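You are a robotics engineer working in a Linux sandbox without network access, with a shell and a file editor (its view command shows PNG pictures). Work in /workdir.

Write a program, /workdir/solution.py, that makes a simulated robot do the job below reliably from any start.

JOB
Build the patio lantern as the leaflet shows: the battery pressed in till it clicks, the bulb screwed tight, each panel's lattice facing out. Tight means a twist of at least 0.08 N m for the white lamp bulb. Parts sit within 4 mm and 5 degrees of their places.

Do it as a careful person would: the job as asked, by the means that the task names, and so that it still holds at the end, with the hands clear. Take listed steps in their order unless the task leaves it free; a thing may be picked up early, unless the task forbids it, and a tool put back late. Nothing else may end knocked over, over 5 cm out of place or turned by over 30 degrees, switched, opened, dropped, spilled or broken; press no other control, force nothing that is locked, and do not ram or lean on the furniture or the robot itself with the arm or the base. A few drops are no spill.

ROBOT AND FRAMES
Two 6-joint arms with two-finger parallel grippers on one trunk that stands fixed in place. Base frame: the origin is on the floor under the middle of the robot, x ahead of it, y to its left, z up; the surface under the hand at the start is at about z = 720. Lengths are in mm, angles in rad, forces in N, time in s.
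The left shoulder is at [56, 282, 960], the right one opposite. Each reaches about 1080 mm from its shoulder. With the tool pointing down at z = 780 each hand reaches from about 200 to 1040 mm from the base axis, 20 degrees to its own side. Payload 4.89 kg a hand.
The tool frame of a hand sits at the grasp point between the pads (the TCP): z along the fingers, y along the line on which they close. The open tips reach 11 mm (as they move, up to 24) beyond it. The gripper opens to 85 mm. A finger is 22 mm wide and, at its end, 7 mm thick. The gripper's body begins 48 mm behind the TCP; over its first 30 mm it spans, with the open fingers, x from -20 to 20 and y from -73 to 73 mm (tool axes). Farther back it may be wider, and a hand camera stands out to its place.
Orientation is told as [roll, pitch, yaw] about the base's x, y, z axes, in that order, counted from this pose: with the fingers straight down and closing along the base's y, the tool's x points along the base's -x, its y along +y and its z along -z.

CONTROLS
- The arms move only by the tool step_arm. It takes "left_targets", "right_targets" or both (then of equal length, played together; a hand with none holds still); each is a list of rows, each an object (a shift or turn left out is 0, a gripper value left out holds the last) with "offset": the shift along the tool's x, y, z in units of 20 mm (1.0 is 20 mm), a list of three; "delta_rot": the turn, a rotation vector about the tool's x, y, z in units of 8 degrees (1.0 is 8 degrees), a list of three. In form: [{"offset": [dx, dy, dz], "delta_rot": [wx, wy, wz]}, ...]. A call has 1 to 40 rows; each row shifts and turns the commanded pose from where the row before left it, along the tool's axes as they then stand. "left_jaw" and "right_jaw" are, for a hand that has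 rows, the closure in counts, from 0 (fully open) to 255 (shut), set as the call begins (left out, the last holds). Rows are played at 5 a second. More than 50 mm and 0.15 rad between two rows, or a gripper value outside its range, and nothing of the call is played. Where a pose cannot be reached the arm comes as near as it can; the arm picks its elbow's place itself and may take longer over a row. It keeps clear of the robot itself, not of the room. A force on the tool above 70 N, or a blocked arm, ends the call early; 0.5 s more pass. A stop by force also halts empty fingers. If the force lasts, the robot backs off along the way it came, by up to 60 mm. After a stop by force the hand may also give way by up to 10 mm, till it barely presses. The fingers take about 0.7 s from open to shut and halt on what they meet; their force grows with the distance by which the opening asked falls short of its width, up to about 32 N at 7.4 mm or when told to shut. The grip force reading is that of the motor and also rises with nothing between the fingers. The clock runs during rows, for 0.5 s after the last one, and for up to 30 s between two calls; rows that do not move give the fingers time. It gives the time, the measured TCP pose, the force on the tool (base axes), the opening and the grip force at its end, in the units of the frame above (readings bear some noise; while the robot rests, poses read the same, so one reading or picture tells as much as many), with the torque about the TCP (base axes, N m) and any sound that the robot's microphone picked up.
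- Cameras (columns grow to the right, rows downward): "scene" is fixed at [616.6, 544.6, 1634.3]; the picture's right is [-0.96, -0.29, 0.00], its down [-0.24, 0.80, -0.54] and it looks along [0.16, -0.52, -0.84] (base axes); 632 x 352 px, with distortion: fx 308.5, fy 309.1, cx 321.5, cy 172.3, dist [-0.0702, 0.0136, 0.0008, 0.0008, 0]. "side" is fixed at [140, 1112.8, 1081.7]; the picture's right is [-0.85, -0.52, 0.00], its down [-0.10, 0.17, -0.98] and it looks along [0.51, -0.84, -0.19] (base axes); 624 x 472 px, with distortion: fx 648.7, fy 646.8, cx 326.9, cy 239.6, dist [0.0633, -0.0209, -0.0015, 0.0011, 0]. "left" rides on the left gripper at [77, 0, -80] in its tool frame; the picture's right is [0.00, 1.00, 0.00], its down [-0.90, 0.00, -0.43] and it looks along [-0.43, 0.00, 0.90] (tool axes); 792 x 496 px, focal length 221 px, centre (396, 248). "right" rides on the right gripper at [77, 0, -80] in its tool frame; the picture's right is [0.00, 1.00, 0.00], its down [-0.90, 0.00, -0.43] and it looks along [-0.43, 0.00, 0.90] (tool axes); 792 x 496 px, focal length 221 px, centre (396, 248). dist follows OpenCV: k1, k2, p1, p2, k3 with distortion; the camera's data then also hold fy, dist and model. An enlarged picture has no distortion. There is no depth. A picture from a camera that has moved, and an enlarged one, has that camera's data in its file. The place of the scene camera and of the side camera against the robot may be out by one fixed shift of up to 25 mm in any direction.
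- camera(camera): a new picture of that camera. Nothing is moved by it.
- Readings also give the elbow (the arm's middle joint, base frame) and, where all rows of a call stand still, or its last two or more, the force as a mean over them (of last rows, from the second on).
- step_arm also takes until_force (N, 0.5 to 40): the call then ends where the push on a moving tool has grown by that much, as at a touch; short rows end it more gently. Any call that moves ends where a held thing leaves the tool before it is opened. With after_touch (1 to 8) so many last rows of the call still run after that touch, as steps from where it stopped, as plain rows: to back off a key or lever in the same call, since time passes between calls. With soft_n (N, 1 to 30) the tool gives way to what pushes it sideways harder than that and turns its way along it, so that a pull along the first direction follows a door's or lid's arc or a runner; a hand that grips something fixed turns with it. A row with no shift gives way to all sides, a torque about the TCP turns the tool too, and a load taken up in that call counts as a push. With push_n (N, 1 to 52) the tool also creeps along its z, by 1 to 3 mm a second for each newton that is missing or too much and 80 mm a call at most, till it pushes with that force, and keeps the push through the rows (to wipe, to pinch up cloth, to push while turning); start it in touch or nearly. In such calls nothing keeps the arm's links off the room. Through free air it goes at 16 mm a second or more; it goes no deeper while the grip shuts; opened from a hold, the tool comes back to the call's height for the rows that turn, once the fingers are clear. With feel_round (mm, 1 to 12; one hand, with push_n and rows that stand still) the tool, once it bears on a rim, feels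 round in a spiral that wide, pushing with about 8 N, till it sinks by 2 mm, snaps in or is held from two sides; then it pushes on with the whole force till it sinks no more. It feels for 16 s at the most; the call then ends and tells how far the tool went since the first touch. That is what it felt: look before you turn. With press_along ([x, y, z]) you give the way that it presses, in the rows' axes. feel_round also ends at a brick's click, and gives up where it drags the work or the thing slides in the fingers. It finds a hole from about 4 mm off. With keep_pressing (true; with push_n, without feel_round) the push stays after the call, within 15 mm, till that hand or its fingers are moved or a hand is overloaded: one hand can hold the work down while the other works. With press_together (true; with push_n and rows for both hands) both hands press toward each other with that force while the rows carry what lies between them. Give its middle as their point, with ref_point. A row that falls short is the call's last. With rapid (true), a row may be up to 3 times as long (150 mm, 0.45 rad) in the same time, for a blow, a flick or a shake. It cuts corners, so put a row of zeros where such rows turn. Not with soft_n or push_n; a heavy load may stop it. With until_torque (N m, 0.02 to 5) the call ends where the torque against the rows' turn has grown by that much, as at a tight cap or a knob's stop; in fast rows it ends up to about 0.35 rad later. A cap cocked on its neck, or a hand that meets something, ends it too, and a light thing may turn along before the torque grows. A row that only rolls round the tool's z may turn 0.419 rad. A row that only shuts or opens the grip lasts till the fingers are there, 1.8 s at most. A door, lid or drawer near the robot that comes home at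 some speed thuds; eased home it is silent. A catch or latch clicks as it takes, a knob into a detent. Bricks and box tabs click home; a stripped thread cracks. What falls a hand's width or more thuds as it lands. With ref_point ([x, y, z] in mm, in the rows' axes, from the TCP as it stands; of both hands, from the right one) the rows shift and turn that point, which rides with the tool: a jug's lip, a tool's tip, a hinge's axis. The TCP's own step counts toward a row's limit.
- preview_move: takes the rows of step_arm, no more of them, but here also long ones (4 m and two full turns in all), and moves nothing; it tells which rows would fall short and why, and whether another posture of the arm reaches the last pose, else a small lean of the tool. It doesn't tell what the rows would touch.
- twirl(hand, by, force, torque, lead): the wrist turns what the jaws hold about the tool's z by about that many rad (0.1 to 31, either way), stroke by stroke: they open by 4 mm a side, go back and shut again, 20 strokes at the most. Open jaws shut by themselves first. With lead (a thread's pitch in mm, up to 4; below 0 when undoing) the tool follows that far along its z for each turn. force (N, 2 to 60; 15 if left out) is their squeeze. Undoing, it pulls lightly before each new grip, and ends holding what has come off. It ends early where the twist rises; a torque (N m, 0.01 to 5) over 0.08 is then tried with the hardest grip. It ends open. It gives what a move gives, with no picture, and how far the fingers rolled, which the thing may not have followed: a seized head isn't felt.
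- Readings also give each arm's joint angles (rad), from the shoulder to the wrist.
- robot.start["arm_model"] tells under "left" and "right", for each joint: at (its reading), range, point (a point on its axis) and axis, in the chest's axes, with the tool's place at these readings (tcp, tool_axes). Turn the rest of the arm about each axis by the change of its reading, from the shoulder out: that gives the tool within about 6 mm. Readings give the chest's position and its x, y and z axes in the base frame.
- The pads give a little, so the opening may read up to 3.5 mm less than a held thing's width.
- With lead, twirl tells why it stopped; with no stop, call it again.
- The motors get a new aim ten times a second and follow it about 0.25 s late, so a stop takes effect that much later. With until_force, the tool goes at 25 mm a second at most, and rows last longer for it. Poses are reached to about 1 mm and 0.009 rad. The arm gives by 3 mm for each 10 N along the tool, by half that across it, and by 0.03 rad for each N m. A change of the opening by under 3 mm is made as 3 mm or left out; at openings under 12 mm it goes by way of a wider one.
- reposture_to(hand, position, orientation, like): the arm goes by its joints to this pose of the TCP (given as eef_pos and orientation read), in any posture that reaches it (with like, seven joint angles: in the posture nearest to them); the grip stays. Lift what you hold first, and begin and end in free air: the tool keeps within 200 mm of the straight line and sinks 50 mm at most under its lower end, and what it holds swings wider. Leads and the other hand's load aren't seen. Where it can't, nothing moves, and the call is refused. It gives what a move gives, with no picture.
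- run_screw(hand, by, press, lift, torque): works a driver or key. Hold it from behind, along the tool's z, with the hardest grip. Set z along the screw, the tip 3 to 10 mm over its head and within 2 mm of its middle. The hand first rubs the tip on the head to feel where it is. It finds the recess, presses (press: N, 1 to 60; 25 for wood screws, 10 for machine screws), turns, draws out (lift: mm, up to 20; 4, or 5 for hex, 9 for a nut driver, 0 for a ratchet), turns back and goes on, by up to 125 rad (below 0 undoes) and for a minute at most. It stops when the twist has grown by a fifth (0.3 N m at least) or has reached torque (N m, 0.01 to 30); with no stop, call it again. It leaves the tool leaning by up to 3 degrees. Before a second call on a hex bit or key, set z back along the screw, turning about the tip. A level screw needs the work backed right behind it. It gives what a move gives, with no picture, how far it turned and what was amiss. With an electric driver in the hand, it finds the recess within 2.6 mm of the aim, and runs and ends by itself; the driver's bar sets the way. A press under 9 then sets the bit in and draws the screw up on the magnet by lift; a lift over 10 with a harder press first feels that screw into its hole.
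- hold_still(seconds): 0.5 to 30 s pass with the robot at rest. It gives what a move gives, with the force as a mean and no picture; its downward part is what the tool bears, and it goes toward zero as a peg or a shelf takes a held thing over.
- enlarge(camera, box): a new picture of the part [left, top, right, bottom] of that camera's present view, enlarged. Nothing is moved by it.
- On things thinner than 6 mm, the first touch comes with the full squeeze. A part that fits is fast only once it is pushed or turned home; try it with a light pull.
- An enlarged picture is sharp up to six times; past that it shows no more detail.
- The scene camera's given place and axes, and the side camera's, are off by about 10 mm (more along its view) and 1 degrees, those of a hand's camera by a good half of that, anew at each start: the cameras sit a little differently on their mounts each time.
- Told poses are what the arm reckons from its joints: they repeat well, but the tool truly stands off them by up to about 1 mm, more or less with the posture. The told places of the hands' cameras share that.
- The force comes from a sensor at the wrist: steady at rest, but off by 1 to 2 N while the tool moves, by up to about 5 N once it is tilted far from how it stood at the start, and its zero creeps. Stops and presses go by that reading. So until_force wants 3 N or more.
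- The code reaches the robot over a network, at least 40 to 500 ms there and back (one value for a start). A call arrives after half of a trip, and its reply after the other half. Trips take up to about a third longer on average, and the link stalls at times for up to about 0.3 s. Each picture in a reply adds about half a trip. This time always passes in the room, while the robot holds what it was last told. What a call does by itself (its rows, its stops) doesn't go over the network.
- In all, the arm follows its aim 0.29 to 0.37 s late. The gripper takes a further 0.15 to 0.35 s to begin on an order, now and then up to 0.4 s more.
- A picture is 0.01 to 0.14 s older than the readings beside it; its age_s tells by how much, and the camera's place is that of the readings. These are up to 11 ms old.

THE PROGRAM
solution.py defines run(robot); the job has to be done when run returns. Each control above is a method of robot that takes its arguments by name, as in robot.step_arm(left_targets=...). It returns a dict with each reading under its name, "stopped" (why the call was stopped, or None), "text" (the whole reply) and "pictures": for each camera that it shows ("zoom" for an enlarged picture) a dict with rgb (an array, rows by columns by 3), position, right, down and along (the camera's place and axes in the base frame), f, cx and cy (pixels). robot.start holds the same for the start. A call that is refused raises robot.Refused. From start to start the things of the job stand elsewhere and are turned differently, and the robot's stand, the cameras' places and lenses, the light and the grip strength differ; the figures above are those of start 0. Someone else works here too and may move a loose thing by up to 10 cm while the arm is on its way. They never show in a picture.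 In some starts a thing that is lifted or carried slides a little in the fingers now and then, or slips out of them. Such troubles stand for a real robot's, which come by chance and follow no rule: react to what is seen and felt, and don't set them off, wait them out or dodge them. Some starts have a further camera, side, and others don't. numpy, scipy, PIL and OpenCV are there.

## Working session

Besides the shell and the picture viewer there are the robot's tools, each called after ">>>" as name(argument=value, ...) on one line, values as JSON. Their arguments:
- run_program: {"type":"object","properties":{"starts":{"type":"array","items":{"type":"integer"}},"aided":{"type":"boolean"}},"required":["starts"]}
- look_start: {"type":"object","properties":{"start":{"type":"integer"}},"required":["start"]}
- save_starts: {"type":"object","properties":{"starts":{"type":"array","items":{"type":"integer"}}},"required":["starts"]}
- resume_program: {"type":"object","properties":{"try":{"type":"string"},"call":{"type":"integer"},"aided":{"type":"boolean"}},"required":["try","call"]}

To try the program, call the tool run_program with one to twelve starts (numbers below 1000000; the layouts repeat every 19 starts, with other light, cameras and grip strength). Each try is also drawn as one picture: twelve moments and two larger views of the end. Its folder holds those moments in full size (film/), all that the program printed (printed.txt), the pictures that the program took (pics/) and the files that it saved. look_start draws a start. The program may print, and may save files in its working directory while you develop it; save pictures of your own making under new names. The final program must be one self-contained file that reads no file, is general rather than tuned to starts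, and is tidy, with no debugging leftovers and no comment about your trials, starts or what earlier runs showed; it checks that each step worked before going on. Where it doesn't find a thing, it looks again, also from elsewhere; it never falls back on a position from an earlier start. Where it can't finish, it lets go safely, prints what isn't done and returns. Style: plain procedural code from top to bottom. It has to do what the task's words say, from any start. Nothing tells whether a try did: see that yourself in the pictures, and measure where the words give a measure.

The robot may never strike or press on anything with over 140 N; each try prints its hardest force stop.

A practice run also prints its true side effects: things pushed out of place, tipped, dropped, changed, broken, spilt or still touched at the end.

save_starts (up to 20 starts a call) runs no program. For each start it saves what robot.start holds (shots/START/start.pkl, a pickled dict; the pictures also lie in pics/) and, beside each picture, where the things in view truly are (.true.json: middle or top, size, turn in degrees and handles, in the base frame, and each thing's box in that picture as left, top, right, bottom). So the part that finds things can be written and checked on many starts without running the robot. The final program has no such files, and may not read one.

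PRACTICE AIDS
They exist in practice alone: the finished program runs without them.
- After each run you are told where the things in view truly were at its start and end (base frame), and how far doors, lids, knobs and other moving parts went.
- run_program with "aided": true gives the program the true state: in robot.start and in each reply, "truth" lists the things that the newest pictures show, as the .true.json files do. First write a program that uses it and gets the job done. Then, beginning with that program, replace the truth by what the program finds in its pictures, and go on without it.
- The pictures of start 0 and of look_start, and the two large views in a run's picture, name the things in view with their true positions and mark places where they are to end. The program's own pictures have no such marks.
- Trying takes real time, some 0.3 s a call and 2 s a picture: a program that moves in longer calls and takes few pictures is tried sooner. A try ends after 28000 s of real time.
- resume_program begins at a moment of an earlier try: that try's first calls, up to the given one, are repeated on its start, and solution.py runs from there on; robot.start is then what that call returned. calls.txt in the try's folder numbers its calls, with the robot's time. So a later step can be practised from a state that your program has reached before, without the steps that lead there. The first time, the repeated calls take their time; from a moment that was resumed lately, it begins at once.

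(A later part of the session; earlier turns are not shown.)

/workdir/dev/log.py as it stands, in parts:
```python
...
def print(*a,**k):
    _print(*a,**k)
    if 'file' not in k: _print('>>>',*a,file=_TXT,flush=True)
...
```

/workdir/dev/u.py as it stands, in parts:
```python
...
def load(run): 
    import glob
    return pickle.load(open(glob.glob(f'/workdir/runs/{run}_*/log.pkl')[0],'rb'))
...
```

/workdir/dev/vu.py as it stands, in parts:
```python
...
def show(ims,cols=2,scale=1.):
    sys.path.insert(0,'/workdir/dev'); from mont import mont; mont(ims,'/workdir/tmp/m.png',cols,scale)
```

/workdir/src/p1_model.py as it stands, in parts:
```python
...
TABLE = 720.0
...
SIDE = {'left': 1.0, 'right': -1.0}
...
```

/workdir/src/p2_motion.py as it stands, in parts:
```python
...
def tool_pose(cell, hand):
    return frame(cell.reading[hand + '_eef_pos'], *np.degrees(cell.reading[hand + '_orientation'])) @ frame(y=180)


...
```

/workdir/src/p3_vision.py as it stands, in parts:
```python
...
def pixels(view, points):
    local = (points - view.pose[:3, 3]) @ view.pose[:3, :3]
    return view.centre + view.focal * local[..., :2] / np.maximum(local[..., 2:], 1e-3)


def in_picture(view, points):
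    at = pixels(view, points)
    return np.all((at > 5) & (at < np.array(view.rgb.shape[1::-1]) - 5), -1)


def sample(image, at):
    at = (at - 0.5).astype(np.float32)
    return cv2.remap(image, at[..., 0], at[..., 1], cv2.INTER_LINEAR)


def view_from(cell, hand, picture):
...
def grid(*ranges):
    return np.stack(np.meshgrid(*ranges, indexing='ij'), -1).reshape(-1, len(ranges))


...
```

```bash
cd /workdir && cat dev/aid.py dev/log.py dev/vu.py dev/u.py dev/mont.py dev/mock.py; ls runs; ls runs/008_start0 runs/008_start0/pics shots/0 shots/0/*
```

```text
# ======== dev: truth-based perception
NAMES={'base':'lantern base','battery':'green battery pack','bulb':'white lamp bulb','post':'grooved post','panel':'lattice panel','roof':'lantern roof','post holder':'post holder','panel holder':'panel holder','leaflet':'leaflet'}
HALF={'base':23.5,'battery':18,'bulb':37,'post':78,'panel':69.5,'roof':28,'post holder':17,'panel holder':14}
def true_pose(kind,t):
    c=np.array(t['centre'],float)
    if kind=='leaflet': return frame((c[0]-96,c[1],TABLE),y=35,z=t['yaw']+90)
    if t['tilt']>60:
        d=t['yaw']+(-90 if kind=='battery' else 90)
        return frame(c,x=90,z=d+90)@frame((0,0,-HALF[kind]))
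    return frame((c[0],c[1],t['foot_top_z'][0]),z=t['yaw'])
def truths(cell,cams):
    out=[]
    for c in cams: out+=cell.robot.camera(camera=c).get('truth',[])
    return out
def survey(cell):
    cell.table=np.array([[500,-600],[1200,-600],[1200,600],[500,600]],np.float32)
    for h in SIDE: travel(cell,h,pointing((600,200*SIDE[h],1200),0,8))
    T=truths(cell,['left','right','scene'])
    for kind in ('base','battery','bulb','roof'):
        add_thing(cell,kind,true_pose(kind,[t for t in T if t['name']==NAMES[kind]][0]))
    for kind in STORED:
        ts={tuple(t['centre']):t for t in T if t['name']==NAMES[kind]}.values(); assert len(ts)==4
        c=np.mean([t['centre'] for t in ts],0); y=list(ts)[0]['yaw']+(90 if kind=='post' else 0)
        th=add_thing(cell,kind+' holder',frame((c[0],c[1],TABLE),z=y)@frame((0,2.6 if kind=='panel' else 0,0)))
        for s in STORED[kind]: add_thing(cell,kind,th.pose@s,th)
    x=max(placed(t.pose,outline(t.kind))[:,0].max() for t in cell.things)
    near=min(placed(t.pose,outline(t.kind))[:,0].min() for t in cell.things)
    add_thing(cell,'leaflet',frame((x+20,50,TABLE),y=35)); cell.table[[0,3],0]=min(near-10,x-440)
def refind(cell,thing):
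    T=[t for t in truths(cell,[cell.hand,OTHER[cell.hand],'scene']) if t['name']==NAMES[thing.kind]]
    others=[placed(o.pose,np.array([[0,0,HALF[o.kind]]]))[0] for o in all_of(cell,thing.kind) if o is not thing]
    T=[t for t in T if all(norm(t['centre']-o)>10 for o in others)]
    print('  refind',T[:1])
    if not T: return False
    t=T[0]
    if 5<t['tilt']<85 or (thing.kind in('panel','roof') and t['tilt']>5): return False
    thing.pose=true_pose(thing.kind,t); return True
def look_at(cell,hand,thing):
    if thing.kind in STORED:
        m=placed(thing.pose,np.array([[0,0,HALF[thing.kind]]]))[0]
        T=sorted([t for t in truths(cell,[hand]) if t['name']==NAMES[thing.kind]],key=lambda t:norm(t['centre']-m)); d=T[0]['centre']-m
        if norm(d)>3: print('  moved',thing.kind,d)
        thing.pose=shifted(thing.pose,(d[0],d[1],0)); return
    T=[t for t in truths(cell,[hand]) if t['name']==NAMES[thing.kind]] or [t for t in truths(cell,['scene']) if t['name']==NAMES[thing.kind]]
    if not T: print('unseen',thing.kind); return
    P=true_pose(thing.kind,T[0])
    if upright(thing) and T[0]['tilt']<10:
        if thing.kind=='bulb': P=frame(P[:3,3],z=heading(thing.pose))
        elif thing.kind in TURNS: P=min((P@frame(z=a) for a in TURNS[thing.kind]),key=lambda Q:apart(Q,thing.pose)[1])
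    d=apart(P,thing.pose)
    if d[0]>3 or d[1]>3: print('  t=%.0f moved'%cell.reading['time_s'],thing.kind,np.round(d,1))
    relocate(cell,thing,P)
def look_at_load(cell,hand,thing,target):
    if target: look_at(cell,hand,target)

# ======== dev: logging wrapper
import pickle, traceback
np.set_printoptions(precision=1,suppress=True,linewidth=170)
NAMES={'base':'lantern base','battery':'green battery pack','bulb':'white lamp bulb','post':'grooved post','panel':'lattice panel','roof':'lantern roof','post holder':'post holder','panel holder':'panel holder','leaflet':'leaflet'}
HALF={'base':23.5,'battery':18,'bulb':37,'post':78,'panel':69.5,'roof':28,'post holder':17,'panel holder':14}
_LOG=[]; _TXT=open('trace.txt','w'); _CELL=[None]
def _say(*a): print(*a,file=_TXT,flush=True)
class _Spy:
    def __init__(s,r): s.r=r; s.start=r.start; s.Refused=r.Refused; s.n=0
    def __getattr__(s,name):
        f=getattr(s.r,name)
        def g(**kw):
            r=f(**kw); s.n+=1
            import inspect
            st='/'.join([x.function for x in inspect.stack(0)[1:12][::-1] if x.function not in('play','g','<lambda>','run','<module>','_run','_run_module_as_main','_run_code','install_next','follow')][-3:])
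            ex=[l for l in r['text'].split('\n') if l and not l.startswith(('left_','right_','chest','time_s','left joints','right joints','truth'))]
            if 'time_s' in r and name not in('camera','enlarge'):
                h=kw.get('hand') or ('left' if 'left_targets' in kw else 'right')
                opts={k:v for k,v in kw.items() if 'targets' not in k}
                e=''
                c=_CELL[0]
                if c and r.get('truth'):
                    th=held_by(c,h)
                    if th:
                        T=frame(r[h+'_eef_pos'],*np.degrees(r[h+'_orientation']))@frame(y=180); P=T@inv(th.grip); m=(P@[0,0,HALF[th.kind],1])[:3]
                        tt=sorted([t for t in r['truth'] if t['name']==NAMES[th.kind]],key=lambda t:norm(t['centre']-m))
                        if tt: e=f"HELD {th.kind} d={T[:3,:3].T@(tt[0]['centre']-m)} tilt={tt[0]['tilt']}/{np.degrees(np.arccos(min(P[2,2],1))):.0f}"
                _say(s.n,f"t={r['time_s']:.0f}",h[0],st,len(kw.get(h+'_targets',[])),opts or '',np.array(r[h+'_eef_pos']),'F',np.array(r[h+'_force']),'o',r[h+'_opening'],e,ex or '')
            else: _say(s.n,st,name,kw)
            return r
        return g
_run=run; _take=take_reading
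def take_reading(cell,reply):
    _CELL[0]=cell; return _take(cell,reply)
_route=route; _NR=[0]
def _state(cell):
    import copy
    return copy.deepcopy(SimpleNamespace(**{k:({a:b for a,b in v.items() if a not in('pictures','arm_model','text')} if k=='reading' else v) for k,v in vars(cell).items() if k!='robot'}))
def route(cell,*a):
    r=_route(cell,*a)
    if r is None and _NR[0]<6 and len(a)<=5:
        _NR[0]+=1; pickle.dump((_state(cell),a),open(f'route{_NR[0]}.pkl','wb'))
    return r
_print=print
def print(*a,**k):
    _print(*a,**k)
    if 'file' not in k: _print('>>>',*a,file=_TXT,flush=True)
def run(robot):
    try: _run(_Spy(robot))
    finally:
        if _LOG: pickle.dump(_LOG,open('log.pkl','wb'))
# offline vision helpers
import sys,pickle,glob,time,json,copy
from PIL import Image
exec(''.join(open(f'/workdir/src/{f}.py').read() for f in ('p1_model','p2_motion','p3_vision')))
np.set_printoptions(precision=2,suppress=True,linewidth=170)
def overlay(cell,view,things,reach=.8):
    im=np.clip(view.rgb,0,255).astype(np.uint8).copy()
    for t in things:
        e=edges_seen(cell,view,t)
        if not len(e): continue
        _,m,sc=match_edges(view,e,reach)
        for q,mm,s in zip(pixels(view,e[:,:3]),m,sc): cv2.circle(im,(int((q[0]-.5)*8),int((q[1]-.5)*8)),9,(0,255,0) if abs(mm)<.4+.8*s else (255,0,0),-1,cv2.LINE_AA,3)
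    return im
def show(ims,cols=2,scale=1.):
    sys.path.insert(0,'/workdir/dev'); from mont import mont; mont(ims,'/workdir/tmp/m.png',cols,scale)
import pickle,numpy as np,cv2,sys
from scipy.spatial.transform import Rotation as Rot
from PIL import Image
np.set_printoptions(precision=3,suppress=True,linewidth=170)
R0=np.diag([-1.,1,-1])
def load(run): 
    import glob
    return pickle.load(open(glob.glob(f'/workdir/runs/{run}_*/log.pkl')[0],'rb'))
def proj(p,X):
    d=np.asarray(X,float)-p['position']
    z=d@p['along']
    return np.stack([p['cx']+p['f']*(d@p['right'])/z,p['cy']+p['f']*(d@p['down'])/z],-1)
def rect(p,o,ex,ey,w,h,res):
    u,v=np.meshgrid(np.arange(-w/2,w/2,res),np.arange(h/2,-h/2,-res))
    X=np.array(o)+u[...,None]*np.array(ex)+v[...,None]*np.array(ey)
    q=proj(p,X).astype(np.float32)-.5
    return cv2.remap(p['rgb'],q[...,0],q[...,1],cv2.INTER_CUBIC)
def grid(im,w,h,res,step=10):
    im=im.copy()
    for x in np.arange(-(w//2//step)*step,w/2,step):
        c=int(round((x+w/2)/res)); im[::4,c]=(255,0,0); cv2.putText(im,str(int(x)),(c+1,10),0,.33,(255,255,0))
    for y in np.arange(-(h//2//step)*step,h/2,step):
        c=min(int(round((h/2-y)/res)),im.shape[0]-1); im[c,::4]=(255,0,0); cv2.putText(im,str(int(y)),(1,c-1),0,.33,(255,255,0))
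    return im
def save(im,f='/workdir/tmp/m.png'): Image.fromarray(im).save(f)
import sys
from PIL import Image
def mont(fs,out,cols=2,scale=1.0):
    ims=[Image.open(f).convert('RGB') if isinstance(f,str) else Image.fromarray(f) for f in fs]
    w=int(max(i.width for i in ims)*scale);h=int(max(i.height for i in ims)*scale)
    W=Image.new('RGB',(w*cols,h*((len(ims)+cols-1)//cols)))
    for i,im in enumerate(ims): W.paste(im.resize((int(im.width*scale),int(im.height*scale)),Image.LANCZOS),((i%cols)*w,(i//cols)*h))
    W.save(out)
if __name__=='__main__':
    mont(sys.argv[3:],'/workdir/tmp/m.png',int(sys.argv[1]),float(sys.argv[2]))
# kinematic mock for testing the planner on many layouts
import sys,json,glob,pickle,time,os
exec(''.join(open(f'/workdir/src/{f}.py').read() for f in ('p1_model','p2_motion','p4_steps')))
exec(open('/workdir/dev/aid.py').read())
np.set_printoptions(precision=1,suppress=True,linewidth=170)
def layout(s):
    th={}
    for f in sorted(glob.glob(f'/workdir/shots/{s}/pics/*.true.json')):
        for t in json.load(open(f))['things']: th[(t['name'],tuple(t['centre']))]=t
    return list(th.values())
class Mock:
    class Refused(Exception): pass
    def __init__(s,n):
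        d=pickle.load(open(f'/workdir/shots/{n%19}/start.pkl','rb')); s.T={h:tool_pose(SimpleNamespace(reading=d),h) for h in SIDE}; s.o={h:85. for h in SIDE}; s.n=n; s.rows=0; s.start=s.reply(); s.width=0; s.q={h:joints_for(h,s.T[h][None])[0] for h in SIDE}
    def reply(s,text='',stopped=None):
        r=dict(text=text,stopped=stopped,time_s=s.rows/5)
        for h in SIDE:
            r[h+'_eef_pos']=s.T[h][:3,3].copy(); r[h+'_orientation']=Rotation.from_matrix((s.T[h]@frame(y=180))[:3,:3]).as_euler('xyz'); r[h+'_opening']=s.o[h]; r[h+'_force']=np.zeros(3)
        return r
    def step_arm(s,**k):
        h='left' if 'left_targets' in k else 'right'
        if h+'_jaw' in k: s.o[h]=s.width if k[h+'_jaw']==255 else 85*(1-k[h+'_jaw']/255)
        for r in k[h+'_targets']:
            d=np.r_[np.array(r.get('offset',[0,0,0]))*20.,np.array(r.get('delta_rot',[0,0,0]))*np.radians(8)]
            assert norm(d[:3])<=50 and (norm(d[3:])<=.15 or not d[:5].any()),d
            T=s.T[h]@screw(d); q=joints_for(h,T[None])[0]; s.rows+=1
            if not reachable(h,T[None],-.05)[0] or abs(q-s.q[h]).max()>1: print('   MOCK out of reach',q); return s.reply('out of reach')
            s.T[h]=T; s.q[h]=q
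            if 'until_force' in k:
                th=held_by(s.cell,h)
                if th:
                    P=T@inv(th.grip); low=placed(P,outline(th.kind))[:,2].min(); b=the(s.cell,'base')
                    floor=TABLE+SEATS[th.kind][0][2,3]+{'battery':5,'bulb':5}.get(th.kind,0) if norm(P[:2,3]-b.pose[:2,3])<100 else TABLE
                else:
                    low=T[2,3]-tip_reach(s.o[h])*-T[2,2]-11*abs(T[2,0]); floor=750 if norm(T[:2,3]-the(s.cell,'base').pose[:2,3])<40 else TABLE
                if low<floor and d[:3]@T[2,:3]<0: s.T[h]=raised(T,floor-low); return s.reply('force','force')
        if k.get('push_n',0)>20: s.T[h]=raised(s.T[h],-5)
        return s.reply('heard: snap' if k.get('push_n',0)>20 else '')
    def twirl(s,**k): return s.reply('rose to the torque')
    def hold_still(s,**k): return s.reply()
def truths(cell,cams): return layout(cell.robot.n%19)
_survey=survey
def survey(cell):
    cell.robot.cell=cell
    if cell.things: return
    _survey(cell); n=cell.robot.n
    if n>=19:
        g=np.random.default_rng(n); wall=the(cell,'leaflet').pose[0,3]-20
        for kind in ('base','roof','battery','bulb','post holder','panel holder')*2:
            t=the(cell,kind); old=t.pose
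            for _ in range(40):
                m=placed(old,np.array([SOLIDS[kind][0][0]],float))[0]*[1,1,0]; k=25 if 'holder' in kind else 35 if kind=='base' else 60
                P=frame(m+np.r_[g.uniform(-k,k,2),0],z=g.uniform(-8,8) if 'holder' in kind else g.uniform(0,360))@frame(-m)@old; pts=placed(P,outline(kind))
                if gaps(pts,[o for o in cell.things if o is not t and o.on is None and o.kind!='leaflet']).min()>30 and pts[:,0].max()<wall and pts[:,0].min()>cell.table[0,0]+5 and abs(pts[:,1]).max()<545: relocate(cell,t,P); break
def look_at(*a,**k): pass
def look_at_load(*a,**k): pass
def refind(*a): return True
def get_ready(cell): survey(cell)
def inspect_fit(*a,**k): pass
_close=close_on
def close_on(cell,hand,thing,grip): cell.robot.width=grip.width; OPS.append(f'{hand[0]}:{thing.kind[:3]}{grip.cost:.0f}'); _close(cell,hand,thing,grip)
if os.path.exists('/workdir/dev/mock_extra.py'): exec(open('/workdir/dev/mock_extra.py').read())
def trial(n):
    global OPS; OPS=[]
    t=time.time(); m=Mock(n); run(m); c=m.cell; b=the(c,'base')
    ok=len(riders(c,b))==11
    if not ok or VERB: print(n,'OK' if ok else 'FAIL',b.pose[:2,3],f'{time.time()-t:.0f}s rows={m.rows}',' '.join(OPS),flush=True)
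    return m,ok
VERB=True
if __name__=='__main__':
    a,b=int(sys.argv[1]),int(sys.argv[2]); VERB=len(sys.argv)>3
    print('ok',sum(trial(n)[1] for n in range(a,b)),'of',b-a)
002_start0
003_start0
004_start1
005_start14
006_start7
007_start14
008_start0
008_start1
008_start10
008_start2
008_start3
008_start4
008_start5
008_start6
008_start8
008_start9
009_start0
010_start0
011_start0
012_start1
012_start10
012_start2
012_start3
012_start4
012_start5
012_start6
012_start7
012_start8
012_start9
shots/0/start.pkl

runs/008_start0:
calls.txt
film
film.png
log.pkl
pics
printed.txt
solution.py

runs/008_start0/pics:
000_left.json
000_left.png
000_right.json
000_right.png
000_scene.json
000_scene.png
000_side.json
000_side.png
003_zoom.json
003_zoom.png
004_zoom.json
004_zoom.png
005_left.json
005_left.png
006_right.json
006_right.png
007_scene.json
007_scene.png

shots/0:
pics
start.pkl

shots/0/pics:
000_left.json
000_left.png
000_left.true.json
000_right.json
000_right.png
000_right.true.json
000_scene.json
000_scene.png
000_scene.true.json
000_side.json
000_side.png
000_side.true.json
```

View /workdir/start0/pics/000_scene.png

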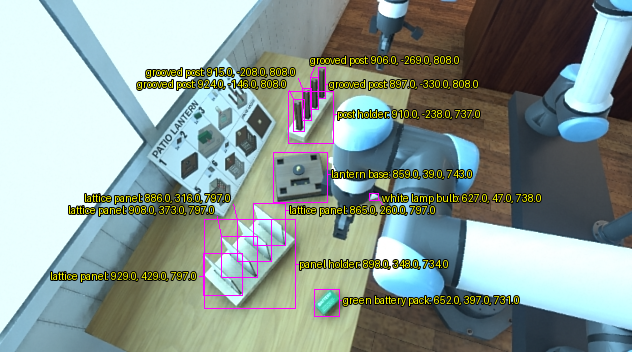

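View /workdir/start0/pics/000_left.png

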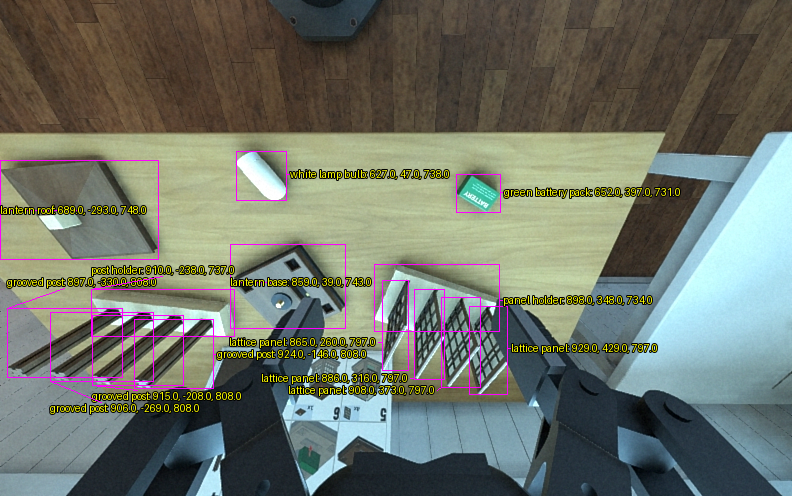

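```bash
cd /workdir && cat runs/008_start0/solution.py | tail -30; python3 dev/mont.py 2 1.0 runs/008_start0/pics/005_left.png runs/008_start0/pics/006_right.png runs/008_start3/pics/003_zoom.png runs/008_start3/pics/004_zoom.png; cat runs/008_start3/pics/003_zoom.json; cat tmp/mock.txt
```

```text
    mirror = np.array([1.0, SIDE[hand], 1.0])
    A=rot(z=-q[0]); pitch=q[1]+q[2]-q[3]
    B=A@rot(y=pitch)@rot(x=q[4])@rot(y=q[5])
    w=np.array([60,420,960])+A@[425*np.sin(q[1])+392*np.sin(q[1]+q[2])+100*np.cos(pitch),-134,425*np.cos(q[1])+392*np.cos(q[1]+q[2])-100*np.sin(pitch)]
    x,z=-B[:,0]*mirror,-B[:,1]*mirror
    return w*mirror+242*z,np.c_[x,np.cross(z,x),z]
def rows_along(poses):
    rows=[]
    for (p0,Ra),(p1,Rb) in zip(poses,poses[1:]): rows+=rows_to(p0,Ra,p1,Rb,45)
    return rows
def swing(h,p,R,jaw=None):
    p0,Ra=pose(h); q0=np.delete(S['last'][h+'_joint angles'],2); q1=joints_for(h,np.array(p,float),R)
    assert q1 is not None,(h,p,R)
    n=int(np.ceil(max(np.abs(q1-q0).max()/.1,np.linalg.norm(p-p0)/35)))+1
    rows=rows_along([(p0,Ra)]+[tool_for(h,q0+(q1-q0)*t) for t in np.linspace(0,1,n+1)[1:]])
    while rows:
        a={h+'_targets':rows[:40]}; rows=rows[40:]
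        if jaw is not None: a[h+'_jaw']=jaw
        r=note(S['robot'].step_arm(**a),'swing')
    S['cmd'][h]=(np.array(p,float),R)
    0 and print('swing',h,p,'err',pose(h)[0]-p,q1,brief(h),extra(r))
def sync(h): S['cmd'][h]=pose(h)
def rel(h,d,**kw): return move(h,S['cmd'][h][0]+np.array(d,float),**kw)
def run(robot):
    begin(robot)
    for h in SIDE: swing(h,np.array([620,200*SIDE[h],1200.]),down(0,8))
    for h in SIDE:
        shot(h,[198,45,594,293],'survey_'+h)
    for h in SIDE: shot(h,None,'wide_'+h)
    shot('scene'); dump()Traceback (most recent call last):
  File "/workdir/dev/mont.py", line 10, in <module>
    mont(sys.argv[3:],'/workdir/tmp/m.png',int(sys.argv[1]),float(sys.argv[2]))
    ~~~~^^^^^^^^^^^^^^^^^^^^^^^^^^^^^^^^^^^^^^^^^^^^^^^^^^^^^^^^^^^^^^^^^^^^^^^
  File "/workdir/dev/mont.py", line 4, in mont
    ims=[Image.open(f).convert('RGB') if isinstance(f,str) else Image.fromarray(f) for f in fs]
         ~~~~~~~~~~^^^
    fp = builtins.open(filename, "rb")
FileNotFoundError: [Errno 2] No such file or directory: 'runs/008_start3/pics/003_zoom.png'
cat: runs/008_start3/pics/003_zoom.json: No such file or directory
```

View /workdir/tmp/m.png

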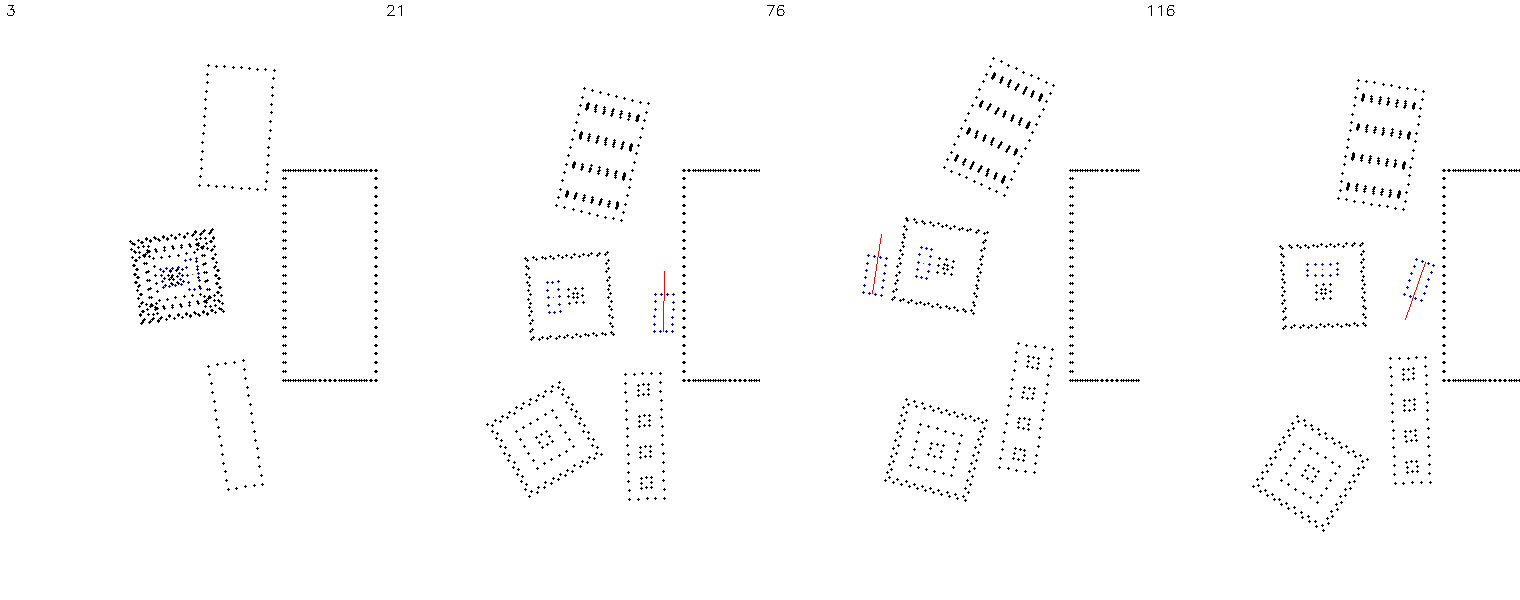

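```bash
cd /workdir && ls runs/008_start3/pics; python3 dev/mont.py 2 1.0 runs/008_start0/pics/005_left.png runs/008_start0/pics/006_right.png runs/008_start3/pics/*_zoom.png; cat runs/008_start0/pics/003_zoom.json; cat tmp/mock.txt; python3 - <<'E'
import pickle
L=pickle.load(open('/workdir/runs/008_start0/log.pkl','rb'))
print(type(L), len(L))
for e in (L if isinstance(L,list) else L.items()):
    print(type(e), (list(e.keys()) if isinstance(e,dict) else [type(x) for x in e]))
E
```

```text
000_left.json
000_left.png
000_right.json
000_right.png
000_scene.json
000_scene.png
000_side.json
000_side.png
004_zoom.json
004_zoom.png
005_zoom.json
005_zoom.png
006_left.json
006_left.png
007_right.json
007_right.png
008_scene.json
008_scene.png
{"position": [532.0, 199.3, 1269.1], "right": [-0.0004, 1.0, -0.0016], "down": [0.8333, 0.0012, 0.5529], "along": [0.5529, -0.0011, -0.8333], "f": 442.1, "cx": 396.0, "cy": 406.0, "age_s": 0.03}<class 'list'> 8
<class 'tuple'> [<class 'str'>, <class 'dict'>]
<class 'tuple'> [<class 'str'>, <class 'dict'>]
<class 'tuple'> [<class 'str'>, <class 'dict'>]
<class 'tuple'> [<class 'str'>, <class 'dict'>]
<class 'tuple'> [<class 'str'>, <class 'dict'>]
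<class 'tuple'> [<class 'str'>, <class 'dict'>]
<class 'tuple'> [<class 'str'>, <class 'dict'>]
<class 'tuple'> [<class 'str'>, <class 'dict'>]
```

View /workdir/tmp/m.png

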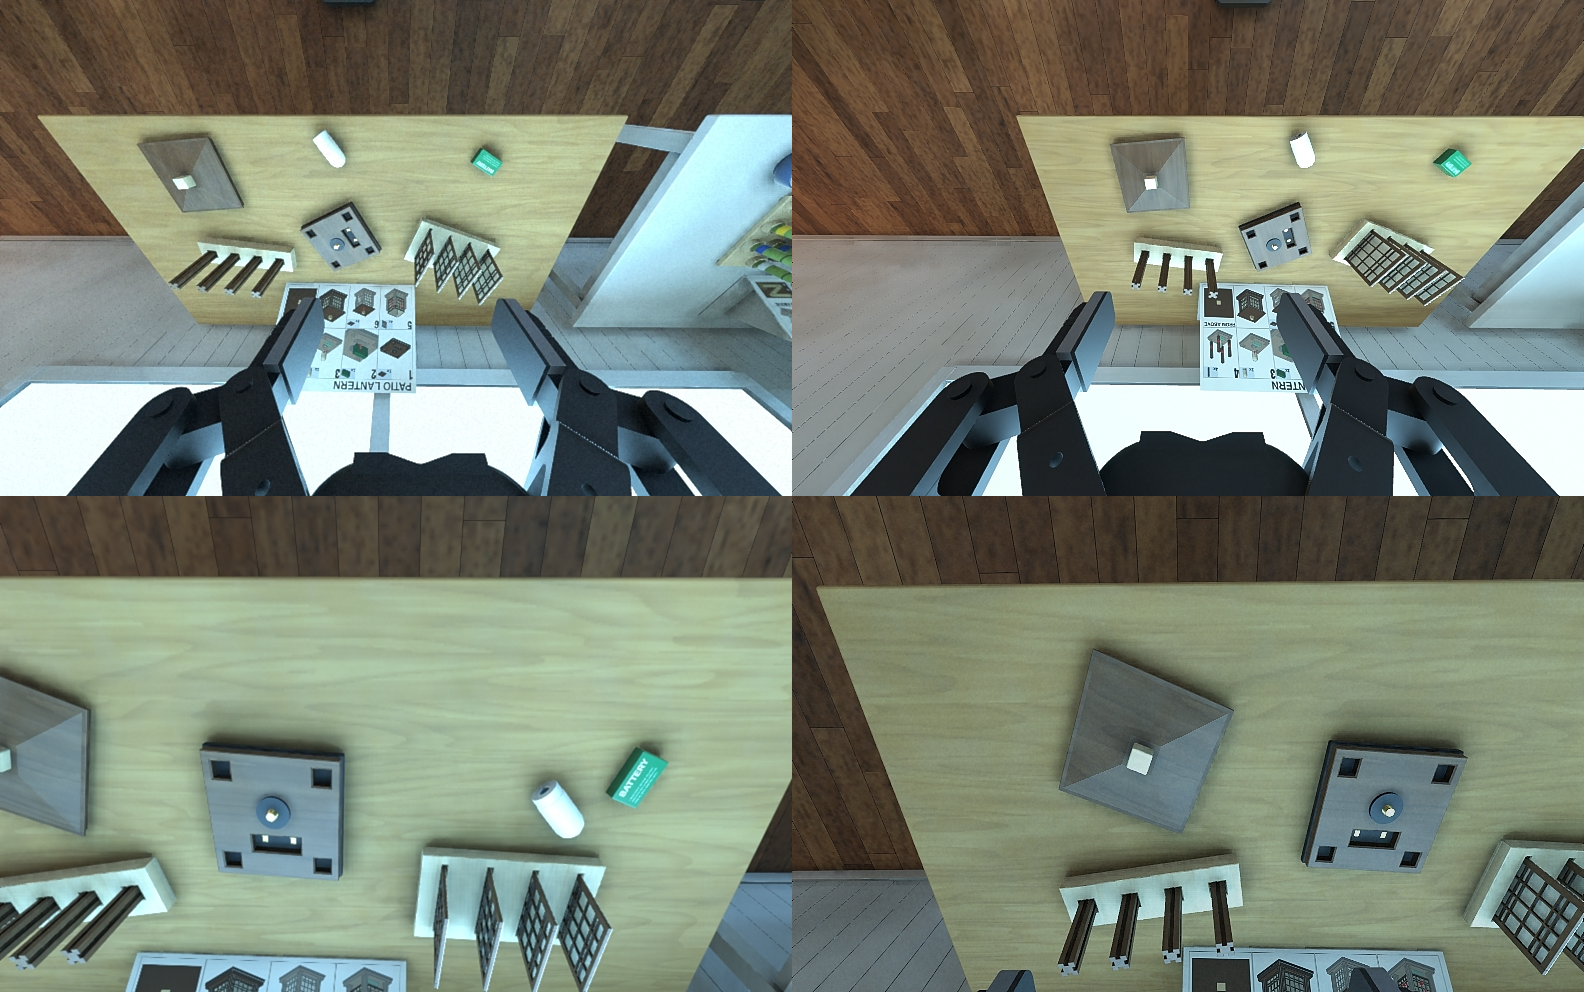

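```bash
cd /workdir && cat > tmp/t1.py <<'E'
exec(open('/workdir/dev/vu.py').read())
for s in range(0,19,2):
    d=pickle.load(open(f'shots/{s}/start.pkl','rb')); c=SimpleNamespace(reading=d,mount_error={h:np.eye(4) for h in SIDE})
    for h in SIDE:
        p=d['pictures'][h]; v=view_from(c,h,p); M=inv(MOUNT)@inv(tool_pose(c,h))@v.pose
        print(s,h,p['f'],p['cx'],p['cy'],p['rgb'].shape,M[:3,3],np.degrees(Rotation.from_matrix(M[:3,:3]).as_rotvec()),d[h+'_eef_pos'],[k for k in p if k not in('rgb','position','right','down','along','f','cx','cy')])
L=pickle.load(open('/workdir/runs/008_start0/log.pkl','rb'))
for n,e in L: print(n,list(e.keys())[:30])
print(L[3][1].get('truth'))
E
python3 tmp/t1.py; cat tmp/mock.txt
```

```text
0 left 221.1 396.0 248.0 (496, 792, 3) [-0.5   0.26 -0.92] [-0.03 -0.08  0.08] [650.1, 267.6, 1033.5] ['age_s']
0 right 221.1 396.0 248.0 (496, 792, 3) [0.15 0.35 0.11] [ 0.1  -0.03  0.02] [680.8, -282.9, 1019.9] ['age_s']
2 left 221.1 396.0 248.0 (496, 792, 3) [ 0.7   0.59 -1.71] [-0.14  0.08  0.03] [617.7, 203.0, 984.0] ['age_s']
2 right 221.1 396.0 248.0 (496, 792, 3) [-0.34  0.4  -0.14] [-0.1   0.08 -0.01] [597.7, -321.2, 1059.1] ['age_s']
4 left 221.1 396.0 248.0 (496, 792, 3) [ 0.5   1.01 -0.96] [ 0.02 -0.02  0.01] [619.5, 180.7, 1014.2] ['age_s']
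4 right 221.1 396.0 248.0 (496, 792, 3) [-0.42 -0.04 -0.29] [ 0. -0.  0.] [527.9, -274.0, 1061.0] ['age_s']
6 left 221.1 396.0 248.0 (496, 792, 3) [-0.7   0.38 -1.87] [-0.02  0.12  0.1 ] [654.0, 370.1, 1014.8] ['age_s']
6 right 221.1 396.0 248.0 (496, 792, 3) [ 0.3   0.13 -0.05] [-0.03  0.11  0.08] [532.8, -174.5, 995.6] ['age_s']
8 left 221.1 396.0 248.0 (496, 792, 3) [-0.36 -0.02 -1.34] [ 0.   -0.    0.01] [531.4, 179.0, 1004.0] ['age_s']
8 right 221.1 396.0 248.0 (496, 792, 3) [ 0.3   0.44 -0.23] [-0.04 -0.04  0.05] [532.4, -317.2, 1068.1] ['age_s']
10 left 221.1 396.0 248.0 (496, 792, 3) [-0.3   0.06 -1.52] [ 0.15 -0.05  0.09] [644.7, 240.0, 994.1] ['age_s']
10 right 221.1 396.0 248.0 (496, 792, 3) [ 0.19  0.23 -0.16] [ 0.07 -0.05  0.03] [604.1, -401.5, 982.5] ['age_s']
12 left 221.1 396.0 248.0 (496, 792, 3) [ 0.1   0.97 -0.64] [ 0.02  0.07 -0.08] [643.5, 179.7, 990.2] ['age_s']
12 right 221.1 396.0 248.0 (496, 792, 3) [-0.25  0.28 -0.03] [-0.01  0.07 -0.05] [542.9, -349.7, 1068.6] ['age_s']
14 left 221.1 396.0 248.0 (496, 792, 3) [ 0.3   0.66 -1.65] [0.01 0.12 0.02] [534.6, 166.8, 1067.5] ['age_s']
14 right 221.1 396.0 248.0 (496, 792, 3) [-0.2   0.75 -0.03] [0.03 0.06 0.04] [574.8, -243.4, 1015.8] ['age_s']
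16 left 221.1 396.0 248.0 (496, 792, 3) [ 0.2   1.32 -0.92] [-0.02 -0.05  0.05] [645.5, 225.6, 971.3] ['age_s']
16 right 221.1 396.0 248.0 (496, 792, 3) [-0.4  -0.14 -0.4 ] [ 0.05 -0.02  0.05] [577.5, -329.2, 990.0] ['age_s']
18 left 221.1 396.0 248.0 (496, 792, 3) [-0.5   0.25 -0.77] [ 0.11 -0.06 -0.04] [601.6, 242.0, 1020.7] ['age_s']
18 right 221.1 396.0 248.0 (496, 792, 3) [ 0.3   0.24 -0.08] [ 0.1  -0.05 -0.01] [614.3, -380.9, 991.0] ['age_s']
start ['stopped', 'text', 'time_s', 'left_eef_pos', 'left_orientation', 'left_force', 'left_wrist_torque', 'left_opening', 'left_grasp_force', 'left_joint angles', 'left_elbow', 'right_eef_pos', 'right_orientation', 'right_force', 'right_wrist_torque', 'right_opening', 'right_grasp_force', 'right_joint angles', 'right_elbow', 'chest position', 'chest axes', 'truth', 'pictures', 'arm_model']
swing ['stopped', 'text', 'time_s', 'left_eef_pos', 'left_orientation', 'left_force', 'left_wrist_torque', 'left_opening', 'left_grasp_force', 'left_joint angles', 'left_elbow', 'right_eef_pos', 'right_orientation', 'right_force', 'right_wrist_torque', 'right_opening', 'right_grasp_force', 'right_joint angles', 'right_elbow', "left joints allow a turn about the tool's z of", 'chest position', 'chest axes', 'truth', 'pictures']
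swing ['stopped', 'text', 'time_s', 'left_eef_pos', 'left_orientation', 'left_force', 'left_wrist_torque', 'left_opening', 'left_grasp_force', 'left_joint angles', 'left_elbow', 'right_eef_pos', 'right_orientation', 'right_force', 'right_wrist_torque', 'right_opening', 'right_grasp_force', 'right_joint angles', 'right_elbow', "right joints allow a turn about the tool's z of", 'chest position', 'chest axes', 'truth', 'pictures']
survey_left ['stopped', 'text', '2.00 times; it has an f, cx and cy of its own', 'truth', 'pictures', 'state']
survey_right ['stopped', 'text', '2.00 times; it has an f, cx and cy of its own', 'truth', 'pictures', 'state']
wide_left ['stopped', 'text', 'taken', 'truth', 'pictures', 'state']
wide_right ['stopped', 'text', 'taken', 'truth', 'pictures', 'state']
shot ['stopped', 'text', 'taken', 'truth', 'pictures', 'state']
[{'name': 'lantern base', 'centre': [859.0, 39.0, 743.0], 'size': [164.0, 164.0, 47.0], 'yaw': -154.0, 'tilt': 0, 'foot_top_z': [720.0, 767.0]}, {'name': 'grooved post', 'centre': [924.0, -146.0, 808.0], 'size': [20.0, 20.0, 156.0], 'yaw': -98.0, 'tilt': 0, 'foot_top_z': [730.0, 886.0]}, {'name': 'grooved post', 'centre': [915.0, -208.0, 808.0], 'size': [20.0, 20.0, 156.0], 'yaw': -98.0, 'tilt': 0, 'foot_top_z': [730.0, 886.0]}, {'name': 'grooved post', 'centre': [906.0, -269.0, 808.0], 'size': [20.0, 20.0, 156.0], 'yaw': -98.0, 'tilt': 0, 'foot_top_z': [730.0, 886.0]}, {'name': 'grooved post', 'centre': [897.0, -330.0, 808.0], 'size': [20.0, 20.0, 156.0], 'yaw': -98.0, 'tilt': 0, 'foot_top_z': [730.0, 886.0]}, {'name': 'lattice panel', 'centre': [929.0, 429.0, 797.0], 'size': [103.0, 4.0, 139.0], 'yaw': -21.0, 'tilt': 3, 'foot_top_z': [728.0, 867.0]}, {'name': 'lattice panel', 'centre': [908.0, 373.0, 797.0], 'size': [103.0, 4.0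, 139.0], 'yaw': -21.0, 'tilt': 3, 'foot_top_z': [728.0, 867.0]}, {'name': 'lattice panel', 'centre': [886.0, 316.0, 797.0], 'size': [103.0, 4.0, 139.0], 'yaw': -21.0, 'tilt': 3, 'foot_top_z': [728.0, 867.0]}, {'name': 'lattice panel', 'centre': [865.0, 260.0, 797.0], 'size': [103.0, 4.0, 139.0], 'yaw': -21.0, 'tilt': 3, 'foot_top_z': [728.0, 867.0]}, {'name': 'lantern roof', 'centre': [689.0, -293.0, 748.0], 'size': [166.0, 166.0, 56.0], 'yaw': 5.0, 'tilt': 0, 'foot_top_z': [720.0, 776.0]}, {'name': 'green battery pack', 'centre': [652.0, 397.0, 731.0], 'size': [60.0, 22.0, 36.0], 'yaw': 61.0, 'tilt': 90, 'foot_top_z': [720.0, 742.0]}, {'name': 'white lamp bulb', 'centre': [627.0, 47.0, 738.0], 'size': [36.0, 36.0, 74.0], 'yaw': -59.0, 'tilt': 90, 'foot_top_z': [720.0, 756.0]}]
ok 120 of 120
```

```bash
cd /workdir && cat > tmp/t2.py <<'E'
exec(open('/workdir/dev/vu.py').read())
ims=[]
for s in range(0,19):
    d=pickle.load(open(f'shots/{s}/start.pkl','rb')); c=SimpleNamespace(reading=d,mount_error={h:np.eye(4) for h in SIDE})
    for h in ['left' if s%2 else 'right']:
        v=view_from(c,h,d['pictures'][h])
        sp=grid(np.arange(560,900,10.),np.arange(-500,500,10.),[TABLE]); sp=sp[in_picture(v,sp)]
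        col=np.median(sample(v.rgb,pixels(v,sp)[None])[0],0)
        t=np.log((v.rgb+8)/(col+8))
        print(s,h,col)
        im=np.dstack([128+250*(t[...,0]-t[...,1]),128+100*t[...,1],128+250*(t[...,2]-t[...,1])])
        ims+=[np.clip(v.rgb,0,255).astype(np.uint8)[:380],np.clip(im,0,255).astype(np.uint8)[:380]]
show(ims[::2],4,.55)
import shutil; shutil.copy('tmp/m.png','tmp/m2.png')
show(ims[1::2],4,.55)
E
python3 tmp/t2.py
```

```text
0 right [191.32 192.87 154.13]
1 left [136.35 151.45 127.58]
2 right [167.06 178.35 144.1 ]
3 left [157.99 185.58 167.73]
4 right [196.88 223.33 187.94]
5 left [153.87 166.11 138.82]
6 right [153.24 178.97 154.88]
7 left [150.53 166.81 138.26]
8 right [174.   194.24 164.85]
9 left [176.8  192.18 153.56]
10 right [157.05 180.11 153.14]
11 left [138.22 155.53 129.52]
12 right [150.12 174.7  152.89]
13 left [165.13 175.04 141.25]
14 right [144.06 171.15 138.64]
15 left [156.39 169.5  136.45]
16 right [154.92 172.55 144.13]
17 left [157.31 165.53 132.69]
18 right [154.37 181.09 157.65]
```

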